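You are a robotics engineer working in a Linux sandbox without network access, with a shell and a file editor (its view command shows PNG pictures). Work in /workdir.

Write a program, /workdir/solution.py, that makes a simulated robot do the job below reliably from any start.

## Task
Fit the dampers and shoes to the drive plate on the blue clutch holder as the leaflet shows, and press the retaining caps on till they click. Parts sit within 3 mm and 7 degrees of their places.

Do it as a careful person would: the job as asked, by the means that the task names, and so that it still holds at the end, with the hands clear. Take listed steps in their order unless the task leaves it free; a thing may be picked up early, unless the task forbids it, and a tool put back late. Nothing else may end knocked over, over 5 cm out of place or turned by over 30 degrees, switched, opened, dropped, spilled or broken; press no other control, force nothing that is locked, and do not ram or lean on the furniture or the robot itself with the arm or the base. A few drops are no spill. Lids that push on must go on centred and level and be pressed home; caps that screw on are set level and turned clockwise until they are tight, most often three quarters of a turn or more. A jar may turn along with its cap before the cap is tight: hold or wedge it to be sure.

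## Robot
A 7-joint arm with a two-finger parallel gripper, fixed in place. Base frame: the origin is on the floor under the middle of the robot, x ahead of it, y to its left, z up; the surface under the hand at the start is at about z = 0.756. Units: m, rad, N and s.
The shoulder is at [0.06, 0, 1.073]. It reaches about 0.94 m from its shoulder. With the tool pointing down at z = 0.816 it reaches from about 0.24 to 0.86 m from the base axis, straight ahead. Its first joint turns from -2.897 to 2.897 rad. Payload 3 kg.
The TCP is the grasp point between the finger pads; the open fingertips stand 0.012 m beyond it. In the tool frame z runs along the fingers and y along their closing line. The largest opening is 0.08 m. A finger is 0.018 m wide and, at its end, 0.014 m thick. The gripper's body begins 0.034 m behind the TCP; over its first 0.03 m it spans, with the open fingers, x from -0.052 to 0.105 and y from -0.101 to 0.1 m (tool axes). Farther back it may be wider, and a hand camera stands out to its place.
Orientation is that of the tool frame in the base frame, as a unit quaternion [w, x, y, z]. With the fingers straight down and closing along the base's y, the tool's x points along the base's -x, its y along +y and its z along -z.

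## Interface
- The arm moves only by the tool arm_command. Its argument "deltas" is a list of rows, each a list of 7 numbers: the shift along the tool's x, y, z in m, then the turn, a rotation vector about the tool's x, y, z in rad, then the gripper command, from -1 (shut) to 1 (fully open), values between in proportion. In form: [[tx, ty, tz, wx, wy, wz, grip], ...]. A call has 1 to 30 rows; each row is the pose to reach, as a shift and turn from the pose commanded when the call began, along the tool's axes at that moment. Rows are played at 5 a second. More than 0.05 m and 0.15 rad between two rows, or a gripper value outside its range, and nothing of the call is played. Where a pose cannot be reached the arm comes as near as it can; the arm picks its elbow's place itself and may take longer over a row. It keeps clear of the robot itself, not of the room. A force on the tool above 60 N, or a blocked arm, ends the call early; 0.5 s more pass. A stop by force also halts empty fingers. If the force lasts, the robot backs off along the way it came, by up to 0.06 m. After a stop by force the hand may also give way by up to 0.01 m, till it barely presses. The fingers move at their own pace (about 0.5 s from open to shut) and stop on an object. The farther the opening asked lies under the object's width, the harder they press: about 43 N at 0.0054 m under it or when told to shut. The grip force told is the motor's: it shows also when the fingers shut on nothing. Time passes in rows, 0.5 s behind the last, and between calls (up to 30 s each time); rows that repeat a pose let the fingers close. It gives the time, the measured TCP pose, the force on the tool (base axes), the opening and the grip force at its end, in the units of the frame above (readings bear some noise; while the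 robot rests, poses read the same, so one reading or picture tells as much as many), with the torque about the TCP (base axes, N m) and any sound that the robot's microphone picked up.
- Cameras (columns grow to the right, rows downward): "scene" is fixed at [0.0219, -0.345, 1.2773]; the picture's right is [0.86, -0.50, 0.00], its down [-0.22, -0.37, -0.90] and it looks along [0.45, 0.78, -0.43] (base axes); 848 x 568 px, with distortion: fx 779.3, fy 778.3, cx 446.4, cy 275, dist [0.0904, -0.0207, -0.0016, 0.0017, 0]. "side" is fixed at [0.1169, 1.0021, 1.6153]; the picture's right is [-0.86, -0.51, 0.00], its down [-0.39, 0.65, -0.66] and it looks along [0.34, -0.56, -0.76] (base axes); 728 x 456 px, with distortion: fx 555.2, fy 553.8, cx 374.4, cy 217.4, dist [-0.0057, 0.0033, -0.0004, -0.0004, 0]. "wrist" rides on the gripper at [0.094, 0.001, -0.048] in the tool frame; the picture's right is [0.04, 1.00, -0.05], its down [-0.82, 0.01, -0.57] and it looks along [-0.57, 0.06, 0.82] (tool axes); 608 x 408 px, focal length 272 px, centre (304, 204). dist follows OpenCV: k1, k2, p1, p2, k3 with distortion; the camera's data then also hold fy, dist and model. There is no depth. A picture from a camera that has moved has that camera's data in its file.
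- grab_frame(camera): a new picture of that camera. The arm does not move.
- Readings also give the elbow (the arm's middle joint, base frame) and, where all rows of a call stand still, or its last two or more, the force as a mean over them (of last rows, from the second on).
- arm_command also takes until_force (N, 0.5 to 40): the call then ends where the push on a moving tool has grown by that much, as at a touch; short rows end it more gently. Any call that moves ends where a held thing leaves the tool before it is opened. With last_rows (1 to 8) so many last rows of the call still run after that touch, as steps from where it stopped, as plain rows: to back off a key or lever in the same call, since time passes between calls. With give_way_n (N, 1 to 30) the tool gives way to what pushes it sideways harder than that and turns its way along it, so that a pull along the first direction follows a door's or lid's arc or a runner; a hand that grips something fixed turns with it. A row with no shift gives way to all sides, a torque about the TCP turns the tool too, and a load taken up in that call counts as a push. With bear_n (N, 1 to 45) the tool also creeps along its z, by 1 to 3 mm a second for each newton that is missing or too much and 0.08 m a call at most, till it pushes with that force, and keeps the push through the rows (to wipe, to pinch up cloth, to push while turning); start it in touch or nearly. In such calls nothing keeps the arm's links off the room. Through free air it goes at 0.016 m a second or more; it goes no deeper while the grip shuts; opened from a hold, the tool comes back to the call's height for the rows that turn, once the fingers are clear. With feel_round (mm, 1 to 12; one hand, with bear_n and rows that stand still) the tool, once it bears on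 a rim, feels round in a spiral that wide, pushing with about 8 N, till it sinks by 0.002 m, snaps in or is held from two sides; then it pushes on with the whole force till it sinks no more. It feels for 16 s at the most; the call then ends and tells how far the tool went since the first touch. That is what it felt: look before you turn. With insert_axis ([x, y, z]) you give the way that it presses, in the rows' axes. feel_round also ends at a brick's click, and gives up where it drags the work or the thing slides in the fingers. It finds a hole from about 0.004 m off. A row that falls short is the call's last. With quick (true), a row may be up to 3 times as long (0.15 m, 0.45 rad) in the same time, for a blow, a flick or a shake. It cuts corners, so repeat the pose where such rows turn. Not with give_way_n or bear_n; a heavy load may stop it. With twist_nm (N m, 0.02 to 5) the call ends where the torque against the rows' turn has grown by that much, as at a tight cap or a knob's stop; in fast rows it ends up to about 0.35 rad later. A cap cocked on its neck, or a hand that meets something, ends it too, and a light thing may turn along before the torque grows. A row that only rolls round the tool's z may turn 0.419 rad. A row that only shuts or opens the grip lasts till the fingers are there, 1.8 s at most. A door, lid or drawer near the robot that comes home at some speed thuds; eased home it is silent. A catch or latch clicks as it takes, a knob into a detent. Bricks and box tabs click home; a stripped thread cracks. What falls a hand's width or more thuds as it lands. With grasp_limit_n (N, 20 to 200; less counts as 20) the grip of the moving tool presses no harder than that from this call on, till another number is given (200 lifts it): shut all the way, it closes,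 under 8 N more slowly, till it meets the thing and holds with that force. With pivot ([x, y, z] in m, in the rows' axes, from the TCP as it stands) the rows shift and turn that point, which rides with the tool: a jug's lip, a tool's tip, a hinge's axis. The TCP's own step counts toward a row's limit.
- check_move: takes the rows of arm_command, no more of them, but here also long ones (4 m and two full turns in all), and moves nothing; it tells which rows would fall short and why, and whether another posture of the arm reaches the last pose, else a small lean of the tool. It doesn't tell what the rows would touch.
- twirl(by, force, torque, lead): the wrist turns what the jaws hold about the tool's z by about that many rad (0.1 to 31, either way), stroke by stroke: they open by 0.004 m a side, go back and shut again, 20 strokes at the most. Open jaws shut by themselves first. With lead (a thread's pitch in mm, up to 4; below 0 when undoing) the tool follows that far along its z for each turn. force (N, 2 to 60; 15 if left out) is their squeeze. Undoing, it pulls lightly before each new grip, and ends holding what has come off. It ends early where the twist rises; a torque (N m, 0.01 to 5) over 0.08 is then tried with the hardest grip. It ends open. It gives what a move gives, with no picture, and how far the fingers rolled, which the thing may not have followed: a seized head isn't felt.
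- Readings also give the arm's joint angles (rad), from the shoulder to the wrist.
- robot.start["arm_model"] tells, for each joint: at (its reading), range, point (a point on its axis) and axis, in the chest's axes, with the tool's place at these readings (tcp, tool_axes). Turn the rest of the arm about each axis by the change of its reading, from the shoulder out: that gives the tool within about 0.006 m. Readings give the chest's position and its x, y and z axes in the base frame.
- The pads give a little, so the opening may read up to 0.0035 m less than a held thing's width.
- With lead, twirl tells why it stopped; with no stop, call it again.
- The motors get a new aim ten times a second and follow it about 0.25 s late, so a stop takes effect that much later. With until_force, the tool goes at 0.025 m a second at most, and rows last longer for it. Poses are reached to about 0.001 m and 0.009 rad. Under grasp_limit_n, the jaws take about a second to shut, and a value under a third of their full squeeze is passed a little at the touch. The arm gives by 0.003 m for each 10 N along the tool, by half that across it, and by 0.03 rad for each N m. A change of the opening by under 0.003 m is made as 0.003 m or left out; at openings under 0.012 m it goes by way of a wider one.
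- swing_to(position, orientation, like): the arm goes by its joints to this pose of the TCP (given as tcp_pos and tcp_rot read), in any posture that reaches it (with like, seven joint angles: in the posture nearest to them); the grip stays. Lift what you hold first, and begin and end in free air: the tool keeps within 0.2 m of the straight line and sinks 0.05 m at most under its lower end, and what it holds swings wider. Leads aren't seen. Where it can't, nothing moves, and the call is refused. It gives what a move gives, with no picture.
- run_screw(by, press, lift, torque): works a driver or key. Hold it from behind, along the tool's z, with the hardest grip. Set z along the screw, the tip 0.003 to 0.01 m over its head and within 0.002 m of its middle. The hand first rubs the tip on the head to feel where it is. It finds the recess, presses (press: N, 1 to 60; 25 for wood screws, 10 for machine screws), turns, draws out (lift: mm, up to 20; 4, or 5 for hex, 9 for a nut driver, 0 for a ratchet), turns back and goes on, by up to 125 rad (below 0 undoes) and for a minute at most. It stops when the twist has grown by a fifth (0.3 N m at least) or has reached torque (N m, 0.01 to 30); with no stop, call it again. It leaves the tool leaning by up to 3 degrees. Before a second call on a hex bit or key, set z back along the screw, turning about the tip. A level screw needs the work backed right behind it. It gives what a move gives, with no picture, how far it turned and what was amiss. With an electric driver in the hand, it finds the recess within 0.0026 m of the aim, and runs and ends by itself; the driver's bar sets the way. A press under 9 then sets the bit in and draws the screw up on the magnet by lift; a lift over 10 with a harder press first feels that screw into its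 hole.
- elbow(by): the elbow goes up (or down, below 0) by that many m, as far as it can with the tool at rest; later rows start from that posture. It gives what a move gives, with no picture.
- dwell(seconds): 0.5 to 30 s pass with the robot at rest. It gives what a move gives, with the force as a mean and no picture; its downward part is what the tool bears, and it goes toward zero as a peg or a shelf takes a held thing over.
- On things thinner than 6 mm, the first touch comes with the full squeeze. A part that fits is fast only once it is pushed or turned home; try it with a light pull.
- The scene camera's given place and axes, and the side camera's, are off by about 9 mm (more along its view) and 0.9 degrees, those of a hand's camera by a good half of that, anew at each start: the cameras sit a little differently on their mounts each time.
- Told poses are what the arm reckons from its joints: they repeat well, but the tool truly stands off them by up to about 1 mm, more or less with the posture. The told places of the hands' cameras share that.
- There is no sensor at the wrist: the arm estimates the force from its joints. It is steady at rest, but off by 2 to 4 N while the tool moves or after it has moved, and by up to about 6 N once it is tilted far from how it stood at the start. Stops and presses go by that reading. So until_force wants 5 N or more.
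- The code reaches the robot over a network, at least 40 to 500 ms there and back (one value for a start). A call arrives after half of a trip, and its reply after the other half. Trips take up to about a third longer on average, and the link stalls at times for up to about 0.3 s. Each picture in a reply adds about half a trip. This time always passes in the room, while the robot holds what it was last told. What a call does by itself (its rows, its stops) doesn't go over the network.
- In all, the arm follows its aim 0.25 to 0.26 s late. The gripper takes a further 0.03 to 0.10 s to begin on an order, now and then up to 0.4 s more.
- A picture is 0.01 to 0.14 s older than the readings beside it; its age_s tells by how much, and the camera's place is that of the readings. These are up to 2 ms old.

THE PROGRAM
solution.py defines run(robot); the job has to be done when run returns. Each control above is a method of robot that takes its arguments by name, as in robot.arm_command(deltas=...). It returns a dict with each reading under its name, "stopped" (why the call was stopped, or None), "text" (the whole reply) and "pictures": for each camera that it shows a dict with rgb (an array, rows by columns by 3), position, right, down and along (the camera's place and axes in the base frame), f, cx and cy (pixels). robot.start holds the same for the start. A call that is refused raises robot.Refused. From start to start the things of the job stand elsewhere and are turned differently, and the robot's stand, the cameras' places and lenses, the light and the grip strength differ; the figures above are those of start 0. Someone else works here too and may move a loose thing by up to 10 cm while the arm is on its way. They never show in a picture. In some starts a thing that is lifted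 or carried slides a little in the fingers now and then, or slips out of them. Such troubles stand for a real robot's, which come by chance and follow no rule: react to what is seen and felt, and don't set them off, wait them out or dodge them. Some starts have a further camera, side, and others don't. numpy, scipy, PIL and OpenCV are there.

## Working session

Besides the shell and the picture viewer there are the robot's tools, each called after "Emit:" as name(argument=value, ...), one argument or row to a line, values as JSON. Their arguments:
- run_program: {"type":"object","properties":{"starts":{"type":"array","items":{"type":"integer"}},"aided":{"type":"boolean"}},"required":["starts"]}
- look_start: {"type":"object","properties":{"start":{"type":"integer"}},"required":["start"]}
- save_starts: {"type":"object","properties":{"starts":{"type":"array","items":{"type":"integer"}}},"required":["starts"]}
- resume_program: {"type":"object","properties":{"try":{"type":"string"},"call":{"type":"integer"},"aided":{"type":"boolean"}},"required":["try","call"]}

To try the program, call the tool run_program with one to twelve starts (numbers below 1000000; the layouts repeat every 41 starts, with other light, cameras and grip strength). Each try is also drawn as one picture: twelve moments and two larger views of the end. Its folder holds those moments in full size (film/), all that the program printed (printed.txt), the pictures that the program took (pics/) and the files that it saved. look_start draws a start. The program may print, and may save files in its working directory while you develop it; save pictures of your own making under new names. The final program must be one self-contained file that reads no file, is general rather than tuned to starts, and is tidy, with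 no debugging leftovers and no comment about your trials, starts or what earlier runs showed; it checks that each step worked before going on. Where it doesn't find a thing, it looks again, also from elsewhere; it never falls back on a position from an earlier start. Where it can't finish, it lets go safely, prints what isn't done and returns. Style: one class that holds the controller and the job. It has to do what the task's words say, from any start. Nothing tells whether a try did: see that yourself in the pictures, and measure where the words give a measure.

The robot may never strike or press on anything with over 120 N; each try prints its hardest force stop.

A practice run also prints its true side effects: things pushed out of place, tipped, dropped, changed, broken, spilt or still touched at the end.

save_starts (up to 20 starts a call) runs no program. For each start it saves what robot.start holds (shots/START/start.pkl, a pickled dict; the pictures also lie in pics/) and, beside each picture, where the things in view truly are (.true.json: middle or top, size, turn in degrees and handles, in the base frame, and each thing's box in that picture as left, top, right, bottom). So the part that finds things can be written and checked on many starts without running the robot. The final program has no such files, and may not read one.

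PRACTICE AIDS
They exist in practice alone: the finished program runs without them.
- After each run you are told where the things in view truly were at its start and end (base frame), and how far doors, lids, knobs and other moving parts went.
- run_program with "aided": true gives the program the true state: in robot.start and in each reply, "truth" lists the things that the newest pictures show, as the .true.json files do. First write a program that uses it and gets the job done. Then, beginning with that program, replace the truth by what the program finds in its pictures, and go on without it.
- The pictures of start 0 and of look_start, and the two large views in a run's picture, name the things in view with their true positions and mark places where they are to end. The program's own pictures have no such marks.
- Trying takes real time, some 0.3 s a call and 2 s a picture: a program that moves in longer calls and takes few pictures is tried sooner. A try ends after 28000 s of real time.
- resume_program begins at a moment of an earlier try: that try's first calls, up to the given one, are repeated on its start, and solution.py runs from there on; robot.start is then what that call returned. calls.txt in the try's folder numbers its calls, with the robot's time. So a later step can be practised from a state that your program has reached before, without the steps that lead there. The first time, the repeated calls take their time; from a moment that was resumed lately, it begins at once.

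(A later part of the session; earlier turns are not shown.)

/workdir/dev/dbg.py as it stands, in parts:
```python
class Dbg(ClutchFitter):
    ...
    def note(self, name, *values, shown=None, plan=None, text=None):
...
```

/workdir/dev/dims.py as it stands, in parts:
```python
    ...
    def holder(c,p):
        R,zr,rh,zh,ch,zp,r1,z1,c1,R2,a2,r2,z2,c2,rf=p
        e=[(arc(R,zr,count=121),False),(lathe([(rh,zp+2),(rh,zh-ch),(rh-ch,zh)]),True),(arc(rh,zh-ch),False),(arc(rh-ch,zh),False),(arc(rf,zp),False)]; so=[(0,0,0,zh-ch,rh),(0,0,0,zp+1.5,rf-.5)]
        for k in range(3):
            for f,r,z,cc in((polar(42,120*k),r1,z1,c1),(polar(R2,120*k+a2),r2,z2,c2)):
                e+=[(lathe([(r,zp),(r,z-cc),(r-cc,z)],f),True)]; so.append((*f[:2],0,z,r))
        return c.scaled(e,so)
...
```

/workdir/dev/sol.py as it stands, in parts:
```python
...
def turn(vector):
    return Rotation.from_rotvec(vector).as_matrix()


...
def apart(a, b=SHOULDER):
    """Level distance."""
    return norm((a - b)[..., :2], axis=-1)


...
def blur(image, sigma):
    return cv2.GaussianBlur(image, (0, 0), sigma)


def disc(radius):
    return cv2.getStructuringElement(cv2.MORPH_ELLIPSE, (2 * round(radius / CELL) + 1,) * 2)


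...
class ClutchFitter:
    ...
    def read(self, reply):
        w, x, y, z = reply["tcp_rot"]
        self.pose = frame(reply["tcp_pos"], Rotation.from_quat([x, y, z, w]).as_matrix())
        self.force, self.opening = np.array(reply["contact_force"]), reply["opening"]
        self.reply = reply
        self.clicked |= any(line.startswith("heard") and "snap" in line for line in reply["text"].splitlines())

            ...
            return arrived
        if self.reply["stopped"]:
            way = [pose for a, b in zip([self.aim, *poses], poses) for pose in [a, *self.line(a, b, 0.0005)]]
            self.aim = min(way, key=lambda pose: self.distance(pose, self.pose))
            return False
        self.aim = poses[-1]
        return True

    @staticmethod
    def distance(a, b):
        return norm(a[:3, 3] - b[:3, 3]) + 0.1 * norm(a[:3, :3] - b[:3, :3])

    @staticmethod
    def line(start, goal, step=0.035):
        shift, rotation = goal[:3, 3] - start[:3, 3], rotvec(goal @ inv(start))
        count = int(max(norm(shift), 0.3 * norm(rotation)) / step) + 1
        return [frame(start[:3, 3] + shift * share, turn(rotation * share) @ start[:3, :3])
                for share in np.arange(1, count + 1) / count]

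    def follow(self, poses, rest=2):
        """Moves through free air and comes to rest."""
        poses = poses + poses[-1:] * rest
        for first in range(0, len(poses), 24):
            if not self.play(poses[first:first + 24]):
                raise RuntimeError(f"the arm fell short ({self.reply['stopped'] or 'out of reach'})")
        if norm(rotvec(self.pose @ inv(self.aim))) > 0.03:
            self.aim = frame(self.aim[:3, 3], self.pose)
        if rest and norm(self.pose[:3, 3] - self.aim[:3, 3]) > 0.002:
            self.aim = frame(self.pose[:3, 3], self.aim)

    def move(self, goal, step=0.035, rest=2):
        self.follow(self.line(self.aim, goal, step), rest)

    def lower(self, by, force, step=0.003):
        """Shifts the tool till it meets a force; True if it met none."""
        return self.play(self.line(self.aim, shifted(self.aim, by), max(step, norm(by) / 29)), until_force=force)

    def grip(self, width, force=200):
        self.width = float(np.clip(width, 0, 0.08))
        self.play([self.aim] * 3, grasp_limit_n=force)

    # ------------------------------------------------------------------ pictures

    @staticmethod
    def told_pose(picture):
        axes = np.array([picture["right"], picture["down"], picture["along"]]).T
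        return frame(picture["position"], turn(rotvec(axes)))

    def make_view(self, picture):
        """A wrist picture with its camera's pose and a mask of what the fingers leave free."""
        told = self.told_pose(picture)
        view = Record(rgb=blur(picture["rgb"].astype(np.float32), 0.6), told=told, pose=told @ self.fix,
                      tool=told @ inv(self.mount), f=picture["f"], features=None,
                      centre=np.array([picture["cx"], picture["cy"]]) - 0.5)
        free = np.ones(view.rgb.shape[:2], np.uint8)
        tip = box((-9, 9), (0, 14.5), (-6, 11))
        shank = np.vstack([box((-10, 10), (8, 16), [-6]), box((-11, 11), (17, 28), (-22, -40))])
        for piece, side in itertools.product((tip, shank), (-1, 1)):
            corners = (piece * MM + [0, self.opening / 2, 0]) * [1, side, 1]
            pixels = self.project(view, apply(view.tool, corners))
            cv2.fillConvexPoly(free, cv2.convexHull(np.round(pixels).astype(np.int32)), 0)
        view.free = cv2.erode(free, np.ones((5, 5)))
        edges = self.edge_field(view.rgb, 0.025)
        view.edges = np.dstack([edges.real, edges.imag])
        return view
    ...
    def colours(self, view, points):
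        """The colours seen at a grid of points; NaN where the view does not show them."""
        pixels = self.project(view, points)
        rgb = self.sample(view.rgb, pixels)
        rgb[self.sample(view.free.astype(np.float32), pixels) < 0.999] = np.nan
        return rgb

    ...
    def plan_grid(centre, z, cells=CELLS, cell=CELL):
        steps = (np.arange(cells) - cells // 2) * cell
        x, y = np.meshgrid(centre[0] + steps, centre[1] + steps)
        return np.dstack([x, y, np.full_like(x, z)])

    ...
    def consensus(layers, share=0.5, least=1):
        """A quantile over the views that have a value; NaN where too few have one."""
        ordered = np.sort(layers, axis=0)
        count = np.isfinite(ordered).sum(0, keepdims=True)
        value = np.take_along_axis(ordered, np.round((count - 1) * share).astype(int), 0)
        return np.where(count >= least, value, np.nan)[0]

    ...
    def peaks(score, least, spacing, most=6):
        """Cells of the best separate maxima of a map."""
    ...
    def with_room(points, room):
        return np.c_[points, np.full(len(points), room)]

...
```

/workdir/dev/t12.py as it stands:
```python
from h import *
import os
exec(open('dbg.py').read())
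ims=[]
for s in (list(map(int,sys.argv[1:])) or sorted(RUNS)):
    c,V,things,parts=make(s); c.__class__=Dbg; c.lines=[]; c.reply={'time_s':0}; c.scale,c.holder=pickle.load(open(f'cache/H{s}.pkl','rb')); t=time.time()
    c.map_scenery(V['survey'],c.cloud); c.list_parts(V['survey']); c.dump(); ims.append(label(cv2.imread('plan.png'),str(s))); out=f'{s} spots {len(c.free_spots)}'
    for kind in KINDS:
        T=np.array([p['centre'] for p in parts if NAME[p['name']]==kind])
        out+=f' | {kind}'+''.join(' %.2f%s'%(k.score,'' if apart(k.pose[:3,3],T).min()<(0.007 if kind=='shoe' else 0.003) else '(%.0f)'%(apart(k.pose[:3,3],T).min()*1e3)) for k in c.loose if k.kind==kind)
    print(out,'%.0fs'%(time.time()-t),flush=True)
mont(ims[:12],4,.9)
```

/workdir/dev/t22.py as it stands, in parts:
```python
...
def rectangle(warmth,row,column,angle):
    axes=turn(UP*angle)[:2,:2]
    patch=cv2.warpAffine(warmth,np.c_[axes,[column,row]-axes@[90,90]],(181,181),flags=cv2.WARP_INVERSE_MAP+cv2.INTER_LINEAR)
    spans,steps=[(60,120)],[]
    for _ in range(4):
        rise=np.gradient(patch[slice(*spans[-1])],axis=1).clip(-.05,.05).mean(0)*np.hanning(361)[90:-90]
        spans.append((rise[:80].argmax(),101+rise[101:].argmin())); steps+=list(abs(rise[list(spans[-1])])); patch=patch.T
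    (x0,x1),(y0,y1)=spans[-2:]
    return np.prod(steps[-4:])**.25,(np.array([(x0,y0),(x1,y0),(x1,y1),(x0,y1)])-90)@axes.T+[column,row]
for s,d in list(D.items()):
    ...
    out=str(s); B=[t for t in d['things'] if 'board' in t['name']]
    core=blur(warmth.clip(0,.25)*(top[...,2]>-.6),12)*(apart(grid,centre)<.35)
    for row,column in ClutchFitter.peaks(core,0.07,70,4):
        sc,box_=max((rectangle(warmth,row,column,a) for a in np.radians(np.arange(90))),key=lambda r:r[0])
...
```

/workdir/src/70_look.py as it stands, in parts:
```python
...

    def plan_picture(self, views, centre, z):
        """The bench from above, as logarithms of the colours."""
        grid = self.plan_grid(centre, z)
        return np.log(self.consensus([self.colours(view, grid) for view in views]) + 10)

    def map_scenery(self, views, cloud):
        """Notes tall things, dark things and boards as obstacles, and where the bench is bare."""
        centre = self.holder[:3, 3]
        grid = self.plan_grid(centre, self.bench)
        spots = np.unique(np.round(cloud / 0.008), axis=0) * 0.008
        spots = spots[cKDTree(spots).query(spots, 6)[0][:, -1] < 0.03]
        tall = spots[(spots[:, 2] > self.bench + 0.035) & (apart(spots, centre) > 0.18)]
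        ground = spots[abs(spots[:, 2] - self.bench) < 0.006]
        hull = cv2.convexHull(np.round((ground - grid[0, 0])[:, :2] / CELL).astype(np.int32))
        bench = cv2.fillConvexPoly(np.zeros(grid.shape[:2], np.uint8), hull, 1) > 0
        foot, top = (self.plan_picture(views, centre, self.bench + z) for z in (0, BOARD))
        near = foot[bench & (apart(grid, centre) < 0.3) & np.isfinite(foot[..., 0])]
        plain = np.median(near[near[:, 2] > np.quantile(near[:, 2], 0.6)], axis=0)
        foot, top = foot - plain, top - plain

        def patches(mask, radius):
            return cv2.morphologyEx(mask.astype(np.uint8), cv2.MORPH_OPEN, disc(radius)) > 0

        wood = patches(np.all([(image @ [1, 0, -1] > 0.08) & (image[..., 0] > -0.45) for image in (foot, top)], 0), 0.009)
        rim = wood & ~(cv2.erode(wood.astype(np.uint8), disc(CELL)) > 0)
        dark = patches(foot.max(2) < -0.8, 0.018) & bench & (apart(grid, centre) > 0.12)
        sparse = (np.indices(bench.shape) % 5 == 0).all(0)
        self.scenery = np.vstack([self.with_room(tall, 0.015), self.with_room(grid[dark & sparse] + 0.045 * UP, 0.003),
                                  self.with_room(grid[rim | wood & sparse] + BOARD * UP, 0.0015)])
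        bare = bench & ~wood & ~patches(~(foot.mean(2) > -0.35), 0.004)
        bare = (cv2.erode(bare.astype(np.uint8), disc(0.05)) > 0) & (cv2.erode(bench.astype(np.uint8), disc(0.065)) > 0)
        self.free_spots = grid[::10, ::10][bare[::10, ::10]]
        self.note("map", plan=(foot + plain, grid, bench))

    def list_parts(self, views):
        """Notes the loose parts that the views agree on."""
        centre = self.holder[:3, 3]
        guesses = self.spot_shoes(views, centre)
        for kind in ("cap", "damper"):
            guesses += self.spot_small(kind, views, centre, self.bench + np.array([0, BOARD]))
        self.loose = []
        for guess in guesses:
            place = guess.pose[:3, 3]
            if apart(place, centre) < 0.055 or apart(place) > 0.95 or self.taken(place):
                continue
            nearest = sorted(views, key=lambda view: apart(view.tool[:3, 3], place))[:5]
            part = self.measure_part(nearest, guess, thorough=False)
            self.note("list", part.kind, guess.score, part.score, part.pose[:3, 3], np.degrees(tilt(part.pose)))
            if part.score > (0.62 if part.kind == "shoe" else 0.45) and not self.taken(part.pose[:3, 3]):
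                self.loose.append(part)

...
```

```bash
cd /workdir/dev; python - <<'EOF'
s=open('t22.py').read()
s=s.replace("rise=np.gradient(patch[slice(*spans[-1])],axis=1).clip(-.05,.05).mean(0)*np.hanning(361)[90:-90]","rise=np.nan_to_num(np.gradient(patch[slice(*spans[-1])],axis=1)).clip(-.05,.05).mean(0)")
s=s.replace("    for row,column in ClutchFitter","    warmth[top[...,1]<-.55]=np.nan\n    for row,column in ClutchFitter")
s=s.replace("core=blur(warmth.clip(0,.25)*(top[...,2]>-.6),12)","core=blur(warmth.clip(0,.25)*(top[...,2]>-.6),20)")
s=s.replace("(x0,y0),(x1,y0),(x1,y1),(x0,y1)","(x0+.5,y0+.5),(x1-.5,y0+.5),(x1-.5,y1-.5),(x0+.5,y1-.5)")
open('t22.py','w').write(s)
EOF
python t22.py
```

```text
0  | 0.027 -1 8  | 0.039 -5 5  | 0.034 -38 5  | 0.018 -11 172 0.2s
1  | 0.033 -6 1  | 0.034 -4 2  | 0.024 -57 2  | 0.007 -47 132 0.2s
2  | 0.030 -5 4  | 0.030 -1 5 0.1s
4  | 0.023 -77 3  | 0.036 -2 1 0.1s
5  | 0.019 -36 57  | 0.028 -4 11  | 0.015 -79 195  | 0.010 -33 109 0.2s
6  | 0.026 -2 12  | 0.024 -3 4  | 0.019 -34 3  | 0.009 -7 136 0.2s
8  | 0.026 -1 14  | 0.028 -1 0  | 0.014 -97 13 0.1s
9  | 0.024 -2 19  | 0.032 -3 4  | 0.020 -34 19  | 0.007 -102 291 0.2s
11  | 0.020 -18 3  | 0.022 -1 11  | 0.015 -60 21  | 0.008 -62 152 0.2s
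12  | 0.033 -3 4  | 0.033 -5 2 0.1s
13  | 0.023 -3 5  | 0.037 -2 1 0.1s
15  | 0.032 -4 6  | 0.033 -6 2 0.1s
19  | 0.037 -2 3  | 0.027 -95 3  | 0.031 -1 3  | 0.011 -57 151 0.2s
20  | 0.030 -5 5  | 0.029 -8 1  | 0.013 -82 96  | 0.008 -62 71 0.2s
21  | 0.029 -20 4  | 0.024 -4 0  | 0.016 -103 55 0.1s
22  | 0.023 -2 4  | 0.028 -4 4  | 0.011 -48 22 0.1s
23  | 0.025 -2 2  | 0.016 -1 14 0.1s
27  | 0.030 -3 2  | 0.031 -5 4  | 0.021 -54 3  | 0.014 -5 168 0.2s
28  | 0.030 -0 5  | 0.026 -5 4  | 0.027 -104 5 0.1s
29  | 0.030 -4 4  | 0.027 -19 -1  | 0.027 -87 4 0.1s
30  | 0.025 -34 4  | 0.033 -1 1 0.1s
31  | 0.021 -34 1  | 0.023 -4 2  | 0.017 -35 60  | 0.016 -99 185 0.2s
32  | 0.021 -77 2  | 0.027 -4 0  | 0.010 -107 148  | 0.009 -64 103 0.2s
34  | 0.029 -2 3  | 0.036 -3 3  | 0.010 -46 36 0.1s
35  | 0.023 -1 3  | 0.027 -4 16 0.1s
36  | 0.038 -4 3  | 0.033 -2 3  | 0.026 -88 5  | 0.011 -3 144 0.2s
39  | 0.030 -4 4  | 0.038 -3 3  | 0.013 -104 68  | 0.009 -106 157 0.2s
40  | 0.022 -4 1  | 0.026 -3 12 0.1s
```

```bash
cd /workdir && python - <<'EOF'
p='src/70_look.py'; s=open(p).read()
a=s.index("    def map_scenery"); b=s.index("    def list_parts(")
s=s[:a]+'''    @staticmethod
    def rectangle(image, row, column, angle):
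        """How clearly a map steps down on four sides round a cell, and the corners of that rectangle."""
        axes = turn(UP * angle)[:2, :2]
        warp = np.c_[axes, [column, row] - axes @ [90, 90]]
        patch, spans, steps = cv2.warpAffine(image, cv2.invertAffineTransform(warp), (181, 181)), [(60, 120)], []
        for side in (patch, patch.T) * 2:
            rise = np.gradient(side[slice(*spans[-1])], axis=1).clip(-0.05, 0.05).mean(0)
            spans.append([rise[:80].argmax(), 101 + rise[101:].argmin()])
            steps.append(abs(rise[spans[-1]]))
        (left, right), (near, far) = np.array(spans[2:]) + [0.5, -0.5]
        return np.prod(steps[2:]) ** 0.25, [(left, near, 1), (right, near, 1), (right, far, 1), (left, far, 1)] @ warp.T

    def map_scenery(self, views, cloud):
        """Notes tall things, dark things and boards as obstacles, and where the bench is bare."""
        centre = self.holder[:3, 3]
        grid, cloud = self.plan_grid(centre, self.bench), np.unique(cloud, axis=0)
        ground = cloud[(abs(cloud[:, 2] - self.bench) < 0.006) & (cKDTree(cloud).query(cloud, 8)[0][:, -1] < 0.03)]
        tall = cloud[(cloud[:, 2] > self.bench + 0.035) & (apart(cloud, centre) > 0.18)]
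        sure = tall[cKDTree(tall).query(tall, 4)[0][:, -1] < 0.004]
        tall = np.unique(np.round(tall[cKDTree(sure).query(tall, 2)[0][:, -1] < 0.05] / 0.008), axis=0) * 0.008

        def area(corners):
            hull = cv2.convexHull(np.round(corners).astype(np.int32))
            return cv2.fillConvexPoly(np.zeros(grid.shape[:2], np.uint8), hull, 1) > 0

        def shrunk(mask, radius, how=cv2.MORPH_ERODE):
            return cv2.morphologyEx(mask.astype(np.uint8), how, disc(radius)) > 0

        bench = area((ground - grid[0, 0])[:, :2] / CELL)
        plan = np.log(self.consensus([self.colours(view, grid + BOARD * UP) for view in views]) + 10)
        near = plan[bench & (apart(grid, centre) < 0.3) & np.isfinite(plan[..., 0])]
        plan = np.nan_to_num(plan - np.median(near[near[:, 2] > np.quantile(near[:, 2], 0.6)], axis=0))
        warmth = (plan[..., 0] - plan[..., 2]).clip(-0.03, 0.4)
        wood = blur(warmth.clip(0, 0.25) * (plan[..., 2] > -0.6), 16) * (apart(grid, centre) < 0.35)
        boards, bare = np.zeros_like(bench), shrunk(bench, 0.03) & ~shrunk(plan.mean(2) < -0.35, 0.004, cv2.MORPH_OPEN)
        for cell in self.peaks(wood, 0.07, 55, 5):
            fits = [self.rectangle(warmth, *cell, angle) for angle in np.radians(np.arange(90))]
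            clearness, corners = max(fits, key=lambda entry: entry[0])
            boards |= area(corners) & (clearness > 0.024)
            bare &= ~area(corners) | (clearness < 0.018)
        dark = shrunk(plan.max(2) < -0.8, 0.018, cv2.MORPH_OPEN) & bench & (apart(grid, centre) > 0.12)
        sparse = (np.indices(bench.shape) % 5 == 0).all(0)
        self.scenery = np.vstack([self.with_room(tall, 0.015), self.with_room(grid[dark & sparse] + 0.045 * UP, 0.003),
                                  self.with_room(grid[boards & (sparse | ~shrunk(boards, CELL))] + BOARD * UP, 0.0015)])
        self.free_spots = grid[::10, ::10][shrunk(bare, 0.05)[::10, ::10]]
        self.note("map", plan=(plan + 5.2, grid, bench))

'''+s[b:]
a=s.index("    def plan_picture"); b=s.index("    @staticmethod\n    def rectangle")
s=s[:a]+s[b:]
s=s.replace('''(0.62 if part.kind == "shoe" else 0.45)''','''(0.62 if part.kind == "shoe" else 0.2)''')
open(p,'w').write(s)
EOF
cd dev; sed -i 's/mont(ims\[:12\],4,.9)/mont(ims,7,.62)/' t12.py; python t12.py
```

```text
Traceback (most recent call last):
  File "/workdir/dev/t12.py", line 7, in <module>
    c.map_scenery(V['survey'],c.cloud); c.list_parts(V['survey']); c.dump(); ims.append(label(cv2.imread('plan.png'),str(s))); out=f'{s} spots {len(c.free_spots)}'
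    ~~~~~~~~~~~~~^^^^^^^^^^^^^^^^^^^^^
  File "/workdir/dev/sol.py", line 754, in map_scenery
    fits = [self.rectangle(warmth, *cell, angle) for angle in np.radians(np.arange(90))]
            ~~~~~~~~~~~~~~^^^^^^^^^^^^^^^^^^^^^^
  File "/workdir/dev/sol.py", line 727, in rectangle
    (left, right), (near, far) = np.array(spans[2:]) + [0.5, -0.5]
    ^^^^^^^^^^^^^^^^^^^^^^^^^^
ValueError: too many values to unpack (expected 2)
```

View /workdir/dev/m.png

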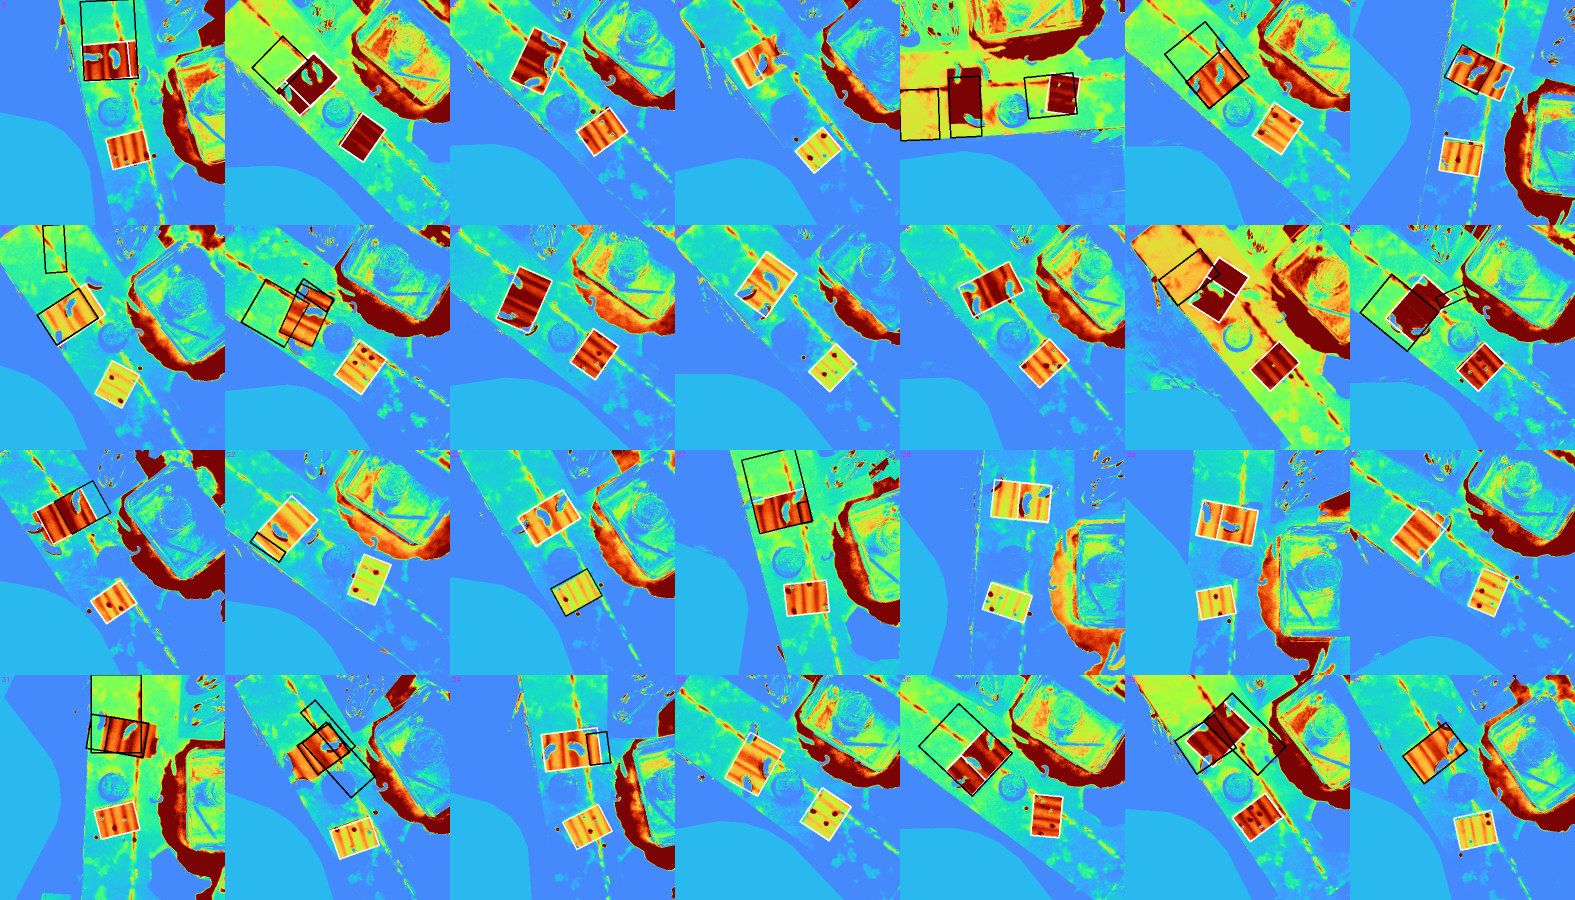

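```bash
cd /workdir && sed -i 's/np.array(spans\[2:\]) + \[0.5, -0.5\]/np.array(spans[3:]) + [0.5, -0.5]/' src/70_look.py && cd dev && python t12.py
```

```text
0 spots 49 | damper 0.84 0.81 0.83 0.23(424) | shoe 0.76 0.79 0.81 0.62(174) | cap 0.68 0.63 0.69 0.21(335) 9s
1 spots 58 | damper 0.83 0.81 0.86 0.22(265) | shoe 0.86 0.83 0.82 | cap 0.71 0.60 0.61 0.22(336) 7s
2 spots 75 | damper 0.88 0.87 0.82 0.25(404) | shoe 0.83 0.82 0.79 | cap 0.73 0.56 0.66 8s
4 spots 113 | damper 0.73 0.74 0.82 0.21(184) | shoe 0.80 0.80 0.83 | cap 0.73 0.71 0.72 8s
5 spots 86 | damper 0.80 0.85 0.87 0.23(187) | shoe 0.82 0.79 0.80 0.64(138) 0.64(408) | cap 0.62 0.67 0.69 8s
6 spots 162 | damper 0.72 0.82 0.82 | shoe 0.83 0.78 0.73 0.63(104) | cap 0.69 0.71 0.66 7s
8 spots 133 | damper 0.84 0.77 0.76 | shoe 0.78 0.82 0.76 0.64(204) | cap 0.74 0.73 0.71 0.21(447) 8s
9 spots 186 | damper 0.76 0.66 0.74 0.21(184) 0.21(27) | shoe 0.77 0.73 0.73 | cap 0.60 0.58 0.55 7s
11 spots 174 | damper 0.72 0.76 0.79 | shoe 0.80 0.84 0.80 0.69(194) | cap 0.67 0.63 0.67 0.23(189) 9s
12 spots 85 | damper 0.78 0.74 0.21(329) 0.75 0.42(278) | shoe 0.80 0.78 0.72 | cap 0.58 0.67 0.67 7s
13 spots 74 | damper 0.78 0.80 0.74 0.38(230) 0.25(149) 0.21(188) | shoe 0.75 0.78 0.83 | cap 0.67 0.64 0.62 8s
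15 spots 157 | damper 0.86 0.83 0.74 0.21(279) | shoe 0.79 0.79 0.79 0.68(202) | cap 0.69 0.58 0.71 8s
19 spots 108 | damper 0.78 0.44 0.83 0.20(353) 0.36(270) | shoe 0.80 0.75 0.74 0.64(182) | cap 0.61 0.69 0.67 8s
20 spots 134 | damper 0.77 0.74 0.78 0.40(263) | shoe 0.81 0.83 0.80 0.62(123) | cap 0.56 0.64 0.73 8s
21 spots 107 | damper 0.76 0.78 0.79 0.27(420) 0.22(388) | shoe 0.85 0.88 0.81 | cap 0.71 0.21(410) 0.74 8s
22 spots 172 | damper 0.71 0.81 0.85 | shoe 0.82 0.77 0.77 | cap 0.41 0.65 0.61 8s
23 spots 94 | damper 0.71 0.83 0.81 | shoe 0.78 0.83 0.79 0.65(136) | cap 0.66 0.59 0.60 8s
27 spots 72 | damper 0.88 0.87 0.82 0.31(390) | shoe 0.82 0.80 0.78 | cap 0.62 0.68 0.68 8s
28 spots 65 | damper 0.82 0.88 0.81 0.24(129) 0.29(298) | shoe 0.76 0.76 0.70 | cap 0.67 0.59 0.69 7s
29 spots 54 | damper 0.40 | shoe 0.82 0.73 0.72 | cap 0.71 0.71 0.67 8s
30 spots 91 | damper 0.86 0.76 0.81 0.26(324) | shoe 0.73 0.77 0.78 0.67(138) | cap 0.68 0.72 0.61 8s
31 spots 111 | damper 0.81 0.73 0.82 0.22(137) 0.30(467) | shoe 0.79 0.74 0.77 0.69(171) | cap 0.49 0.63 0.61 8s
32 spots 153 | damper 0.77 0.83 0.85 0.39(217) | shoe 0.78 0.79 0.72 | cap 0.65 0.72 0.60 8s
34 spots 105 | damper 0.83 0.83 0.75 0.25(201) | shoe 0.79 0.79 0.70 | cap 0.69 0.61 0.65 0.21(332) 0.20(327) 9s
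35 spots 97 | damper 0.84 0.88 0.43 0.28(253) | shoe 0.82 0.78 0.76 | cap 0.61 0.71 0.67 9s
36 spots 113 | damper 0.79 0.81 0.78 0.26(433) 0.24(276) | shoe 0.80 0.73 0.78 | cap 0.56 0.61 0.56 7s
39 spots 112 | damper 0.73 0.84 0.87 0.22(490) 0.20(280) | shoe 0.76 0.77 0.85 | cap 0.54 0.69 0.65 8s
40 spots 137 | damper 0.48 0.74 0.77 | shoe 0.74 0.79 0.78 | cap 0.62 0.71 0.70 7s
```

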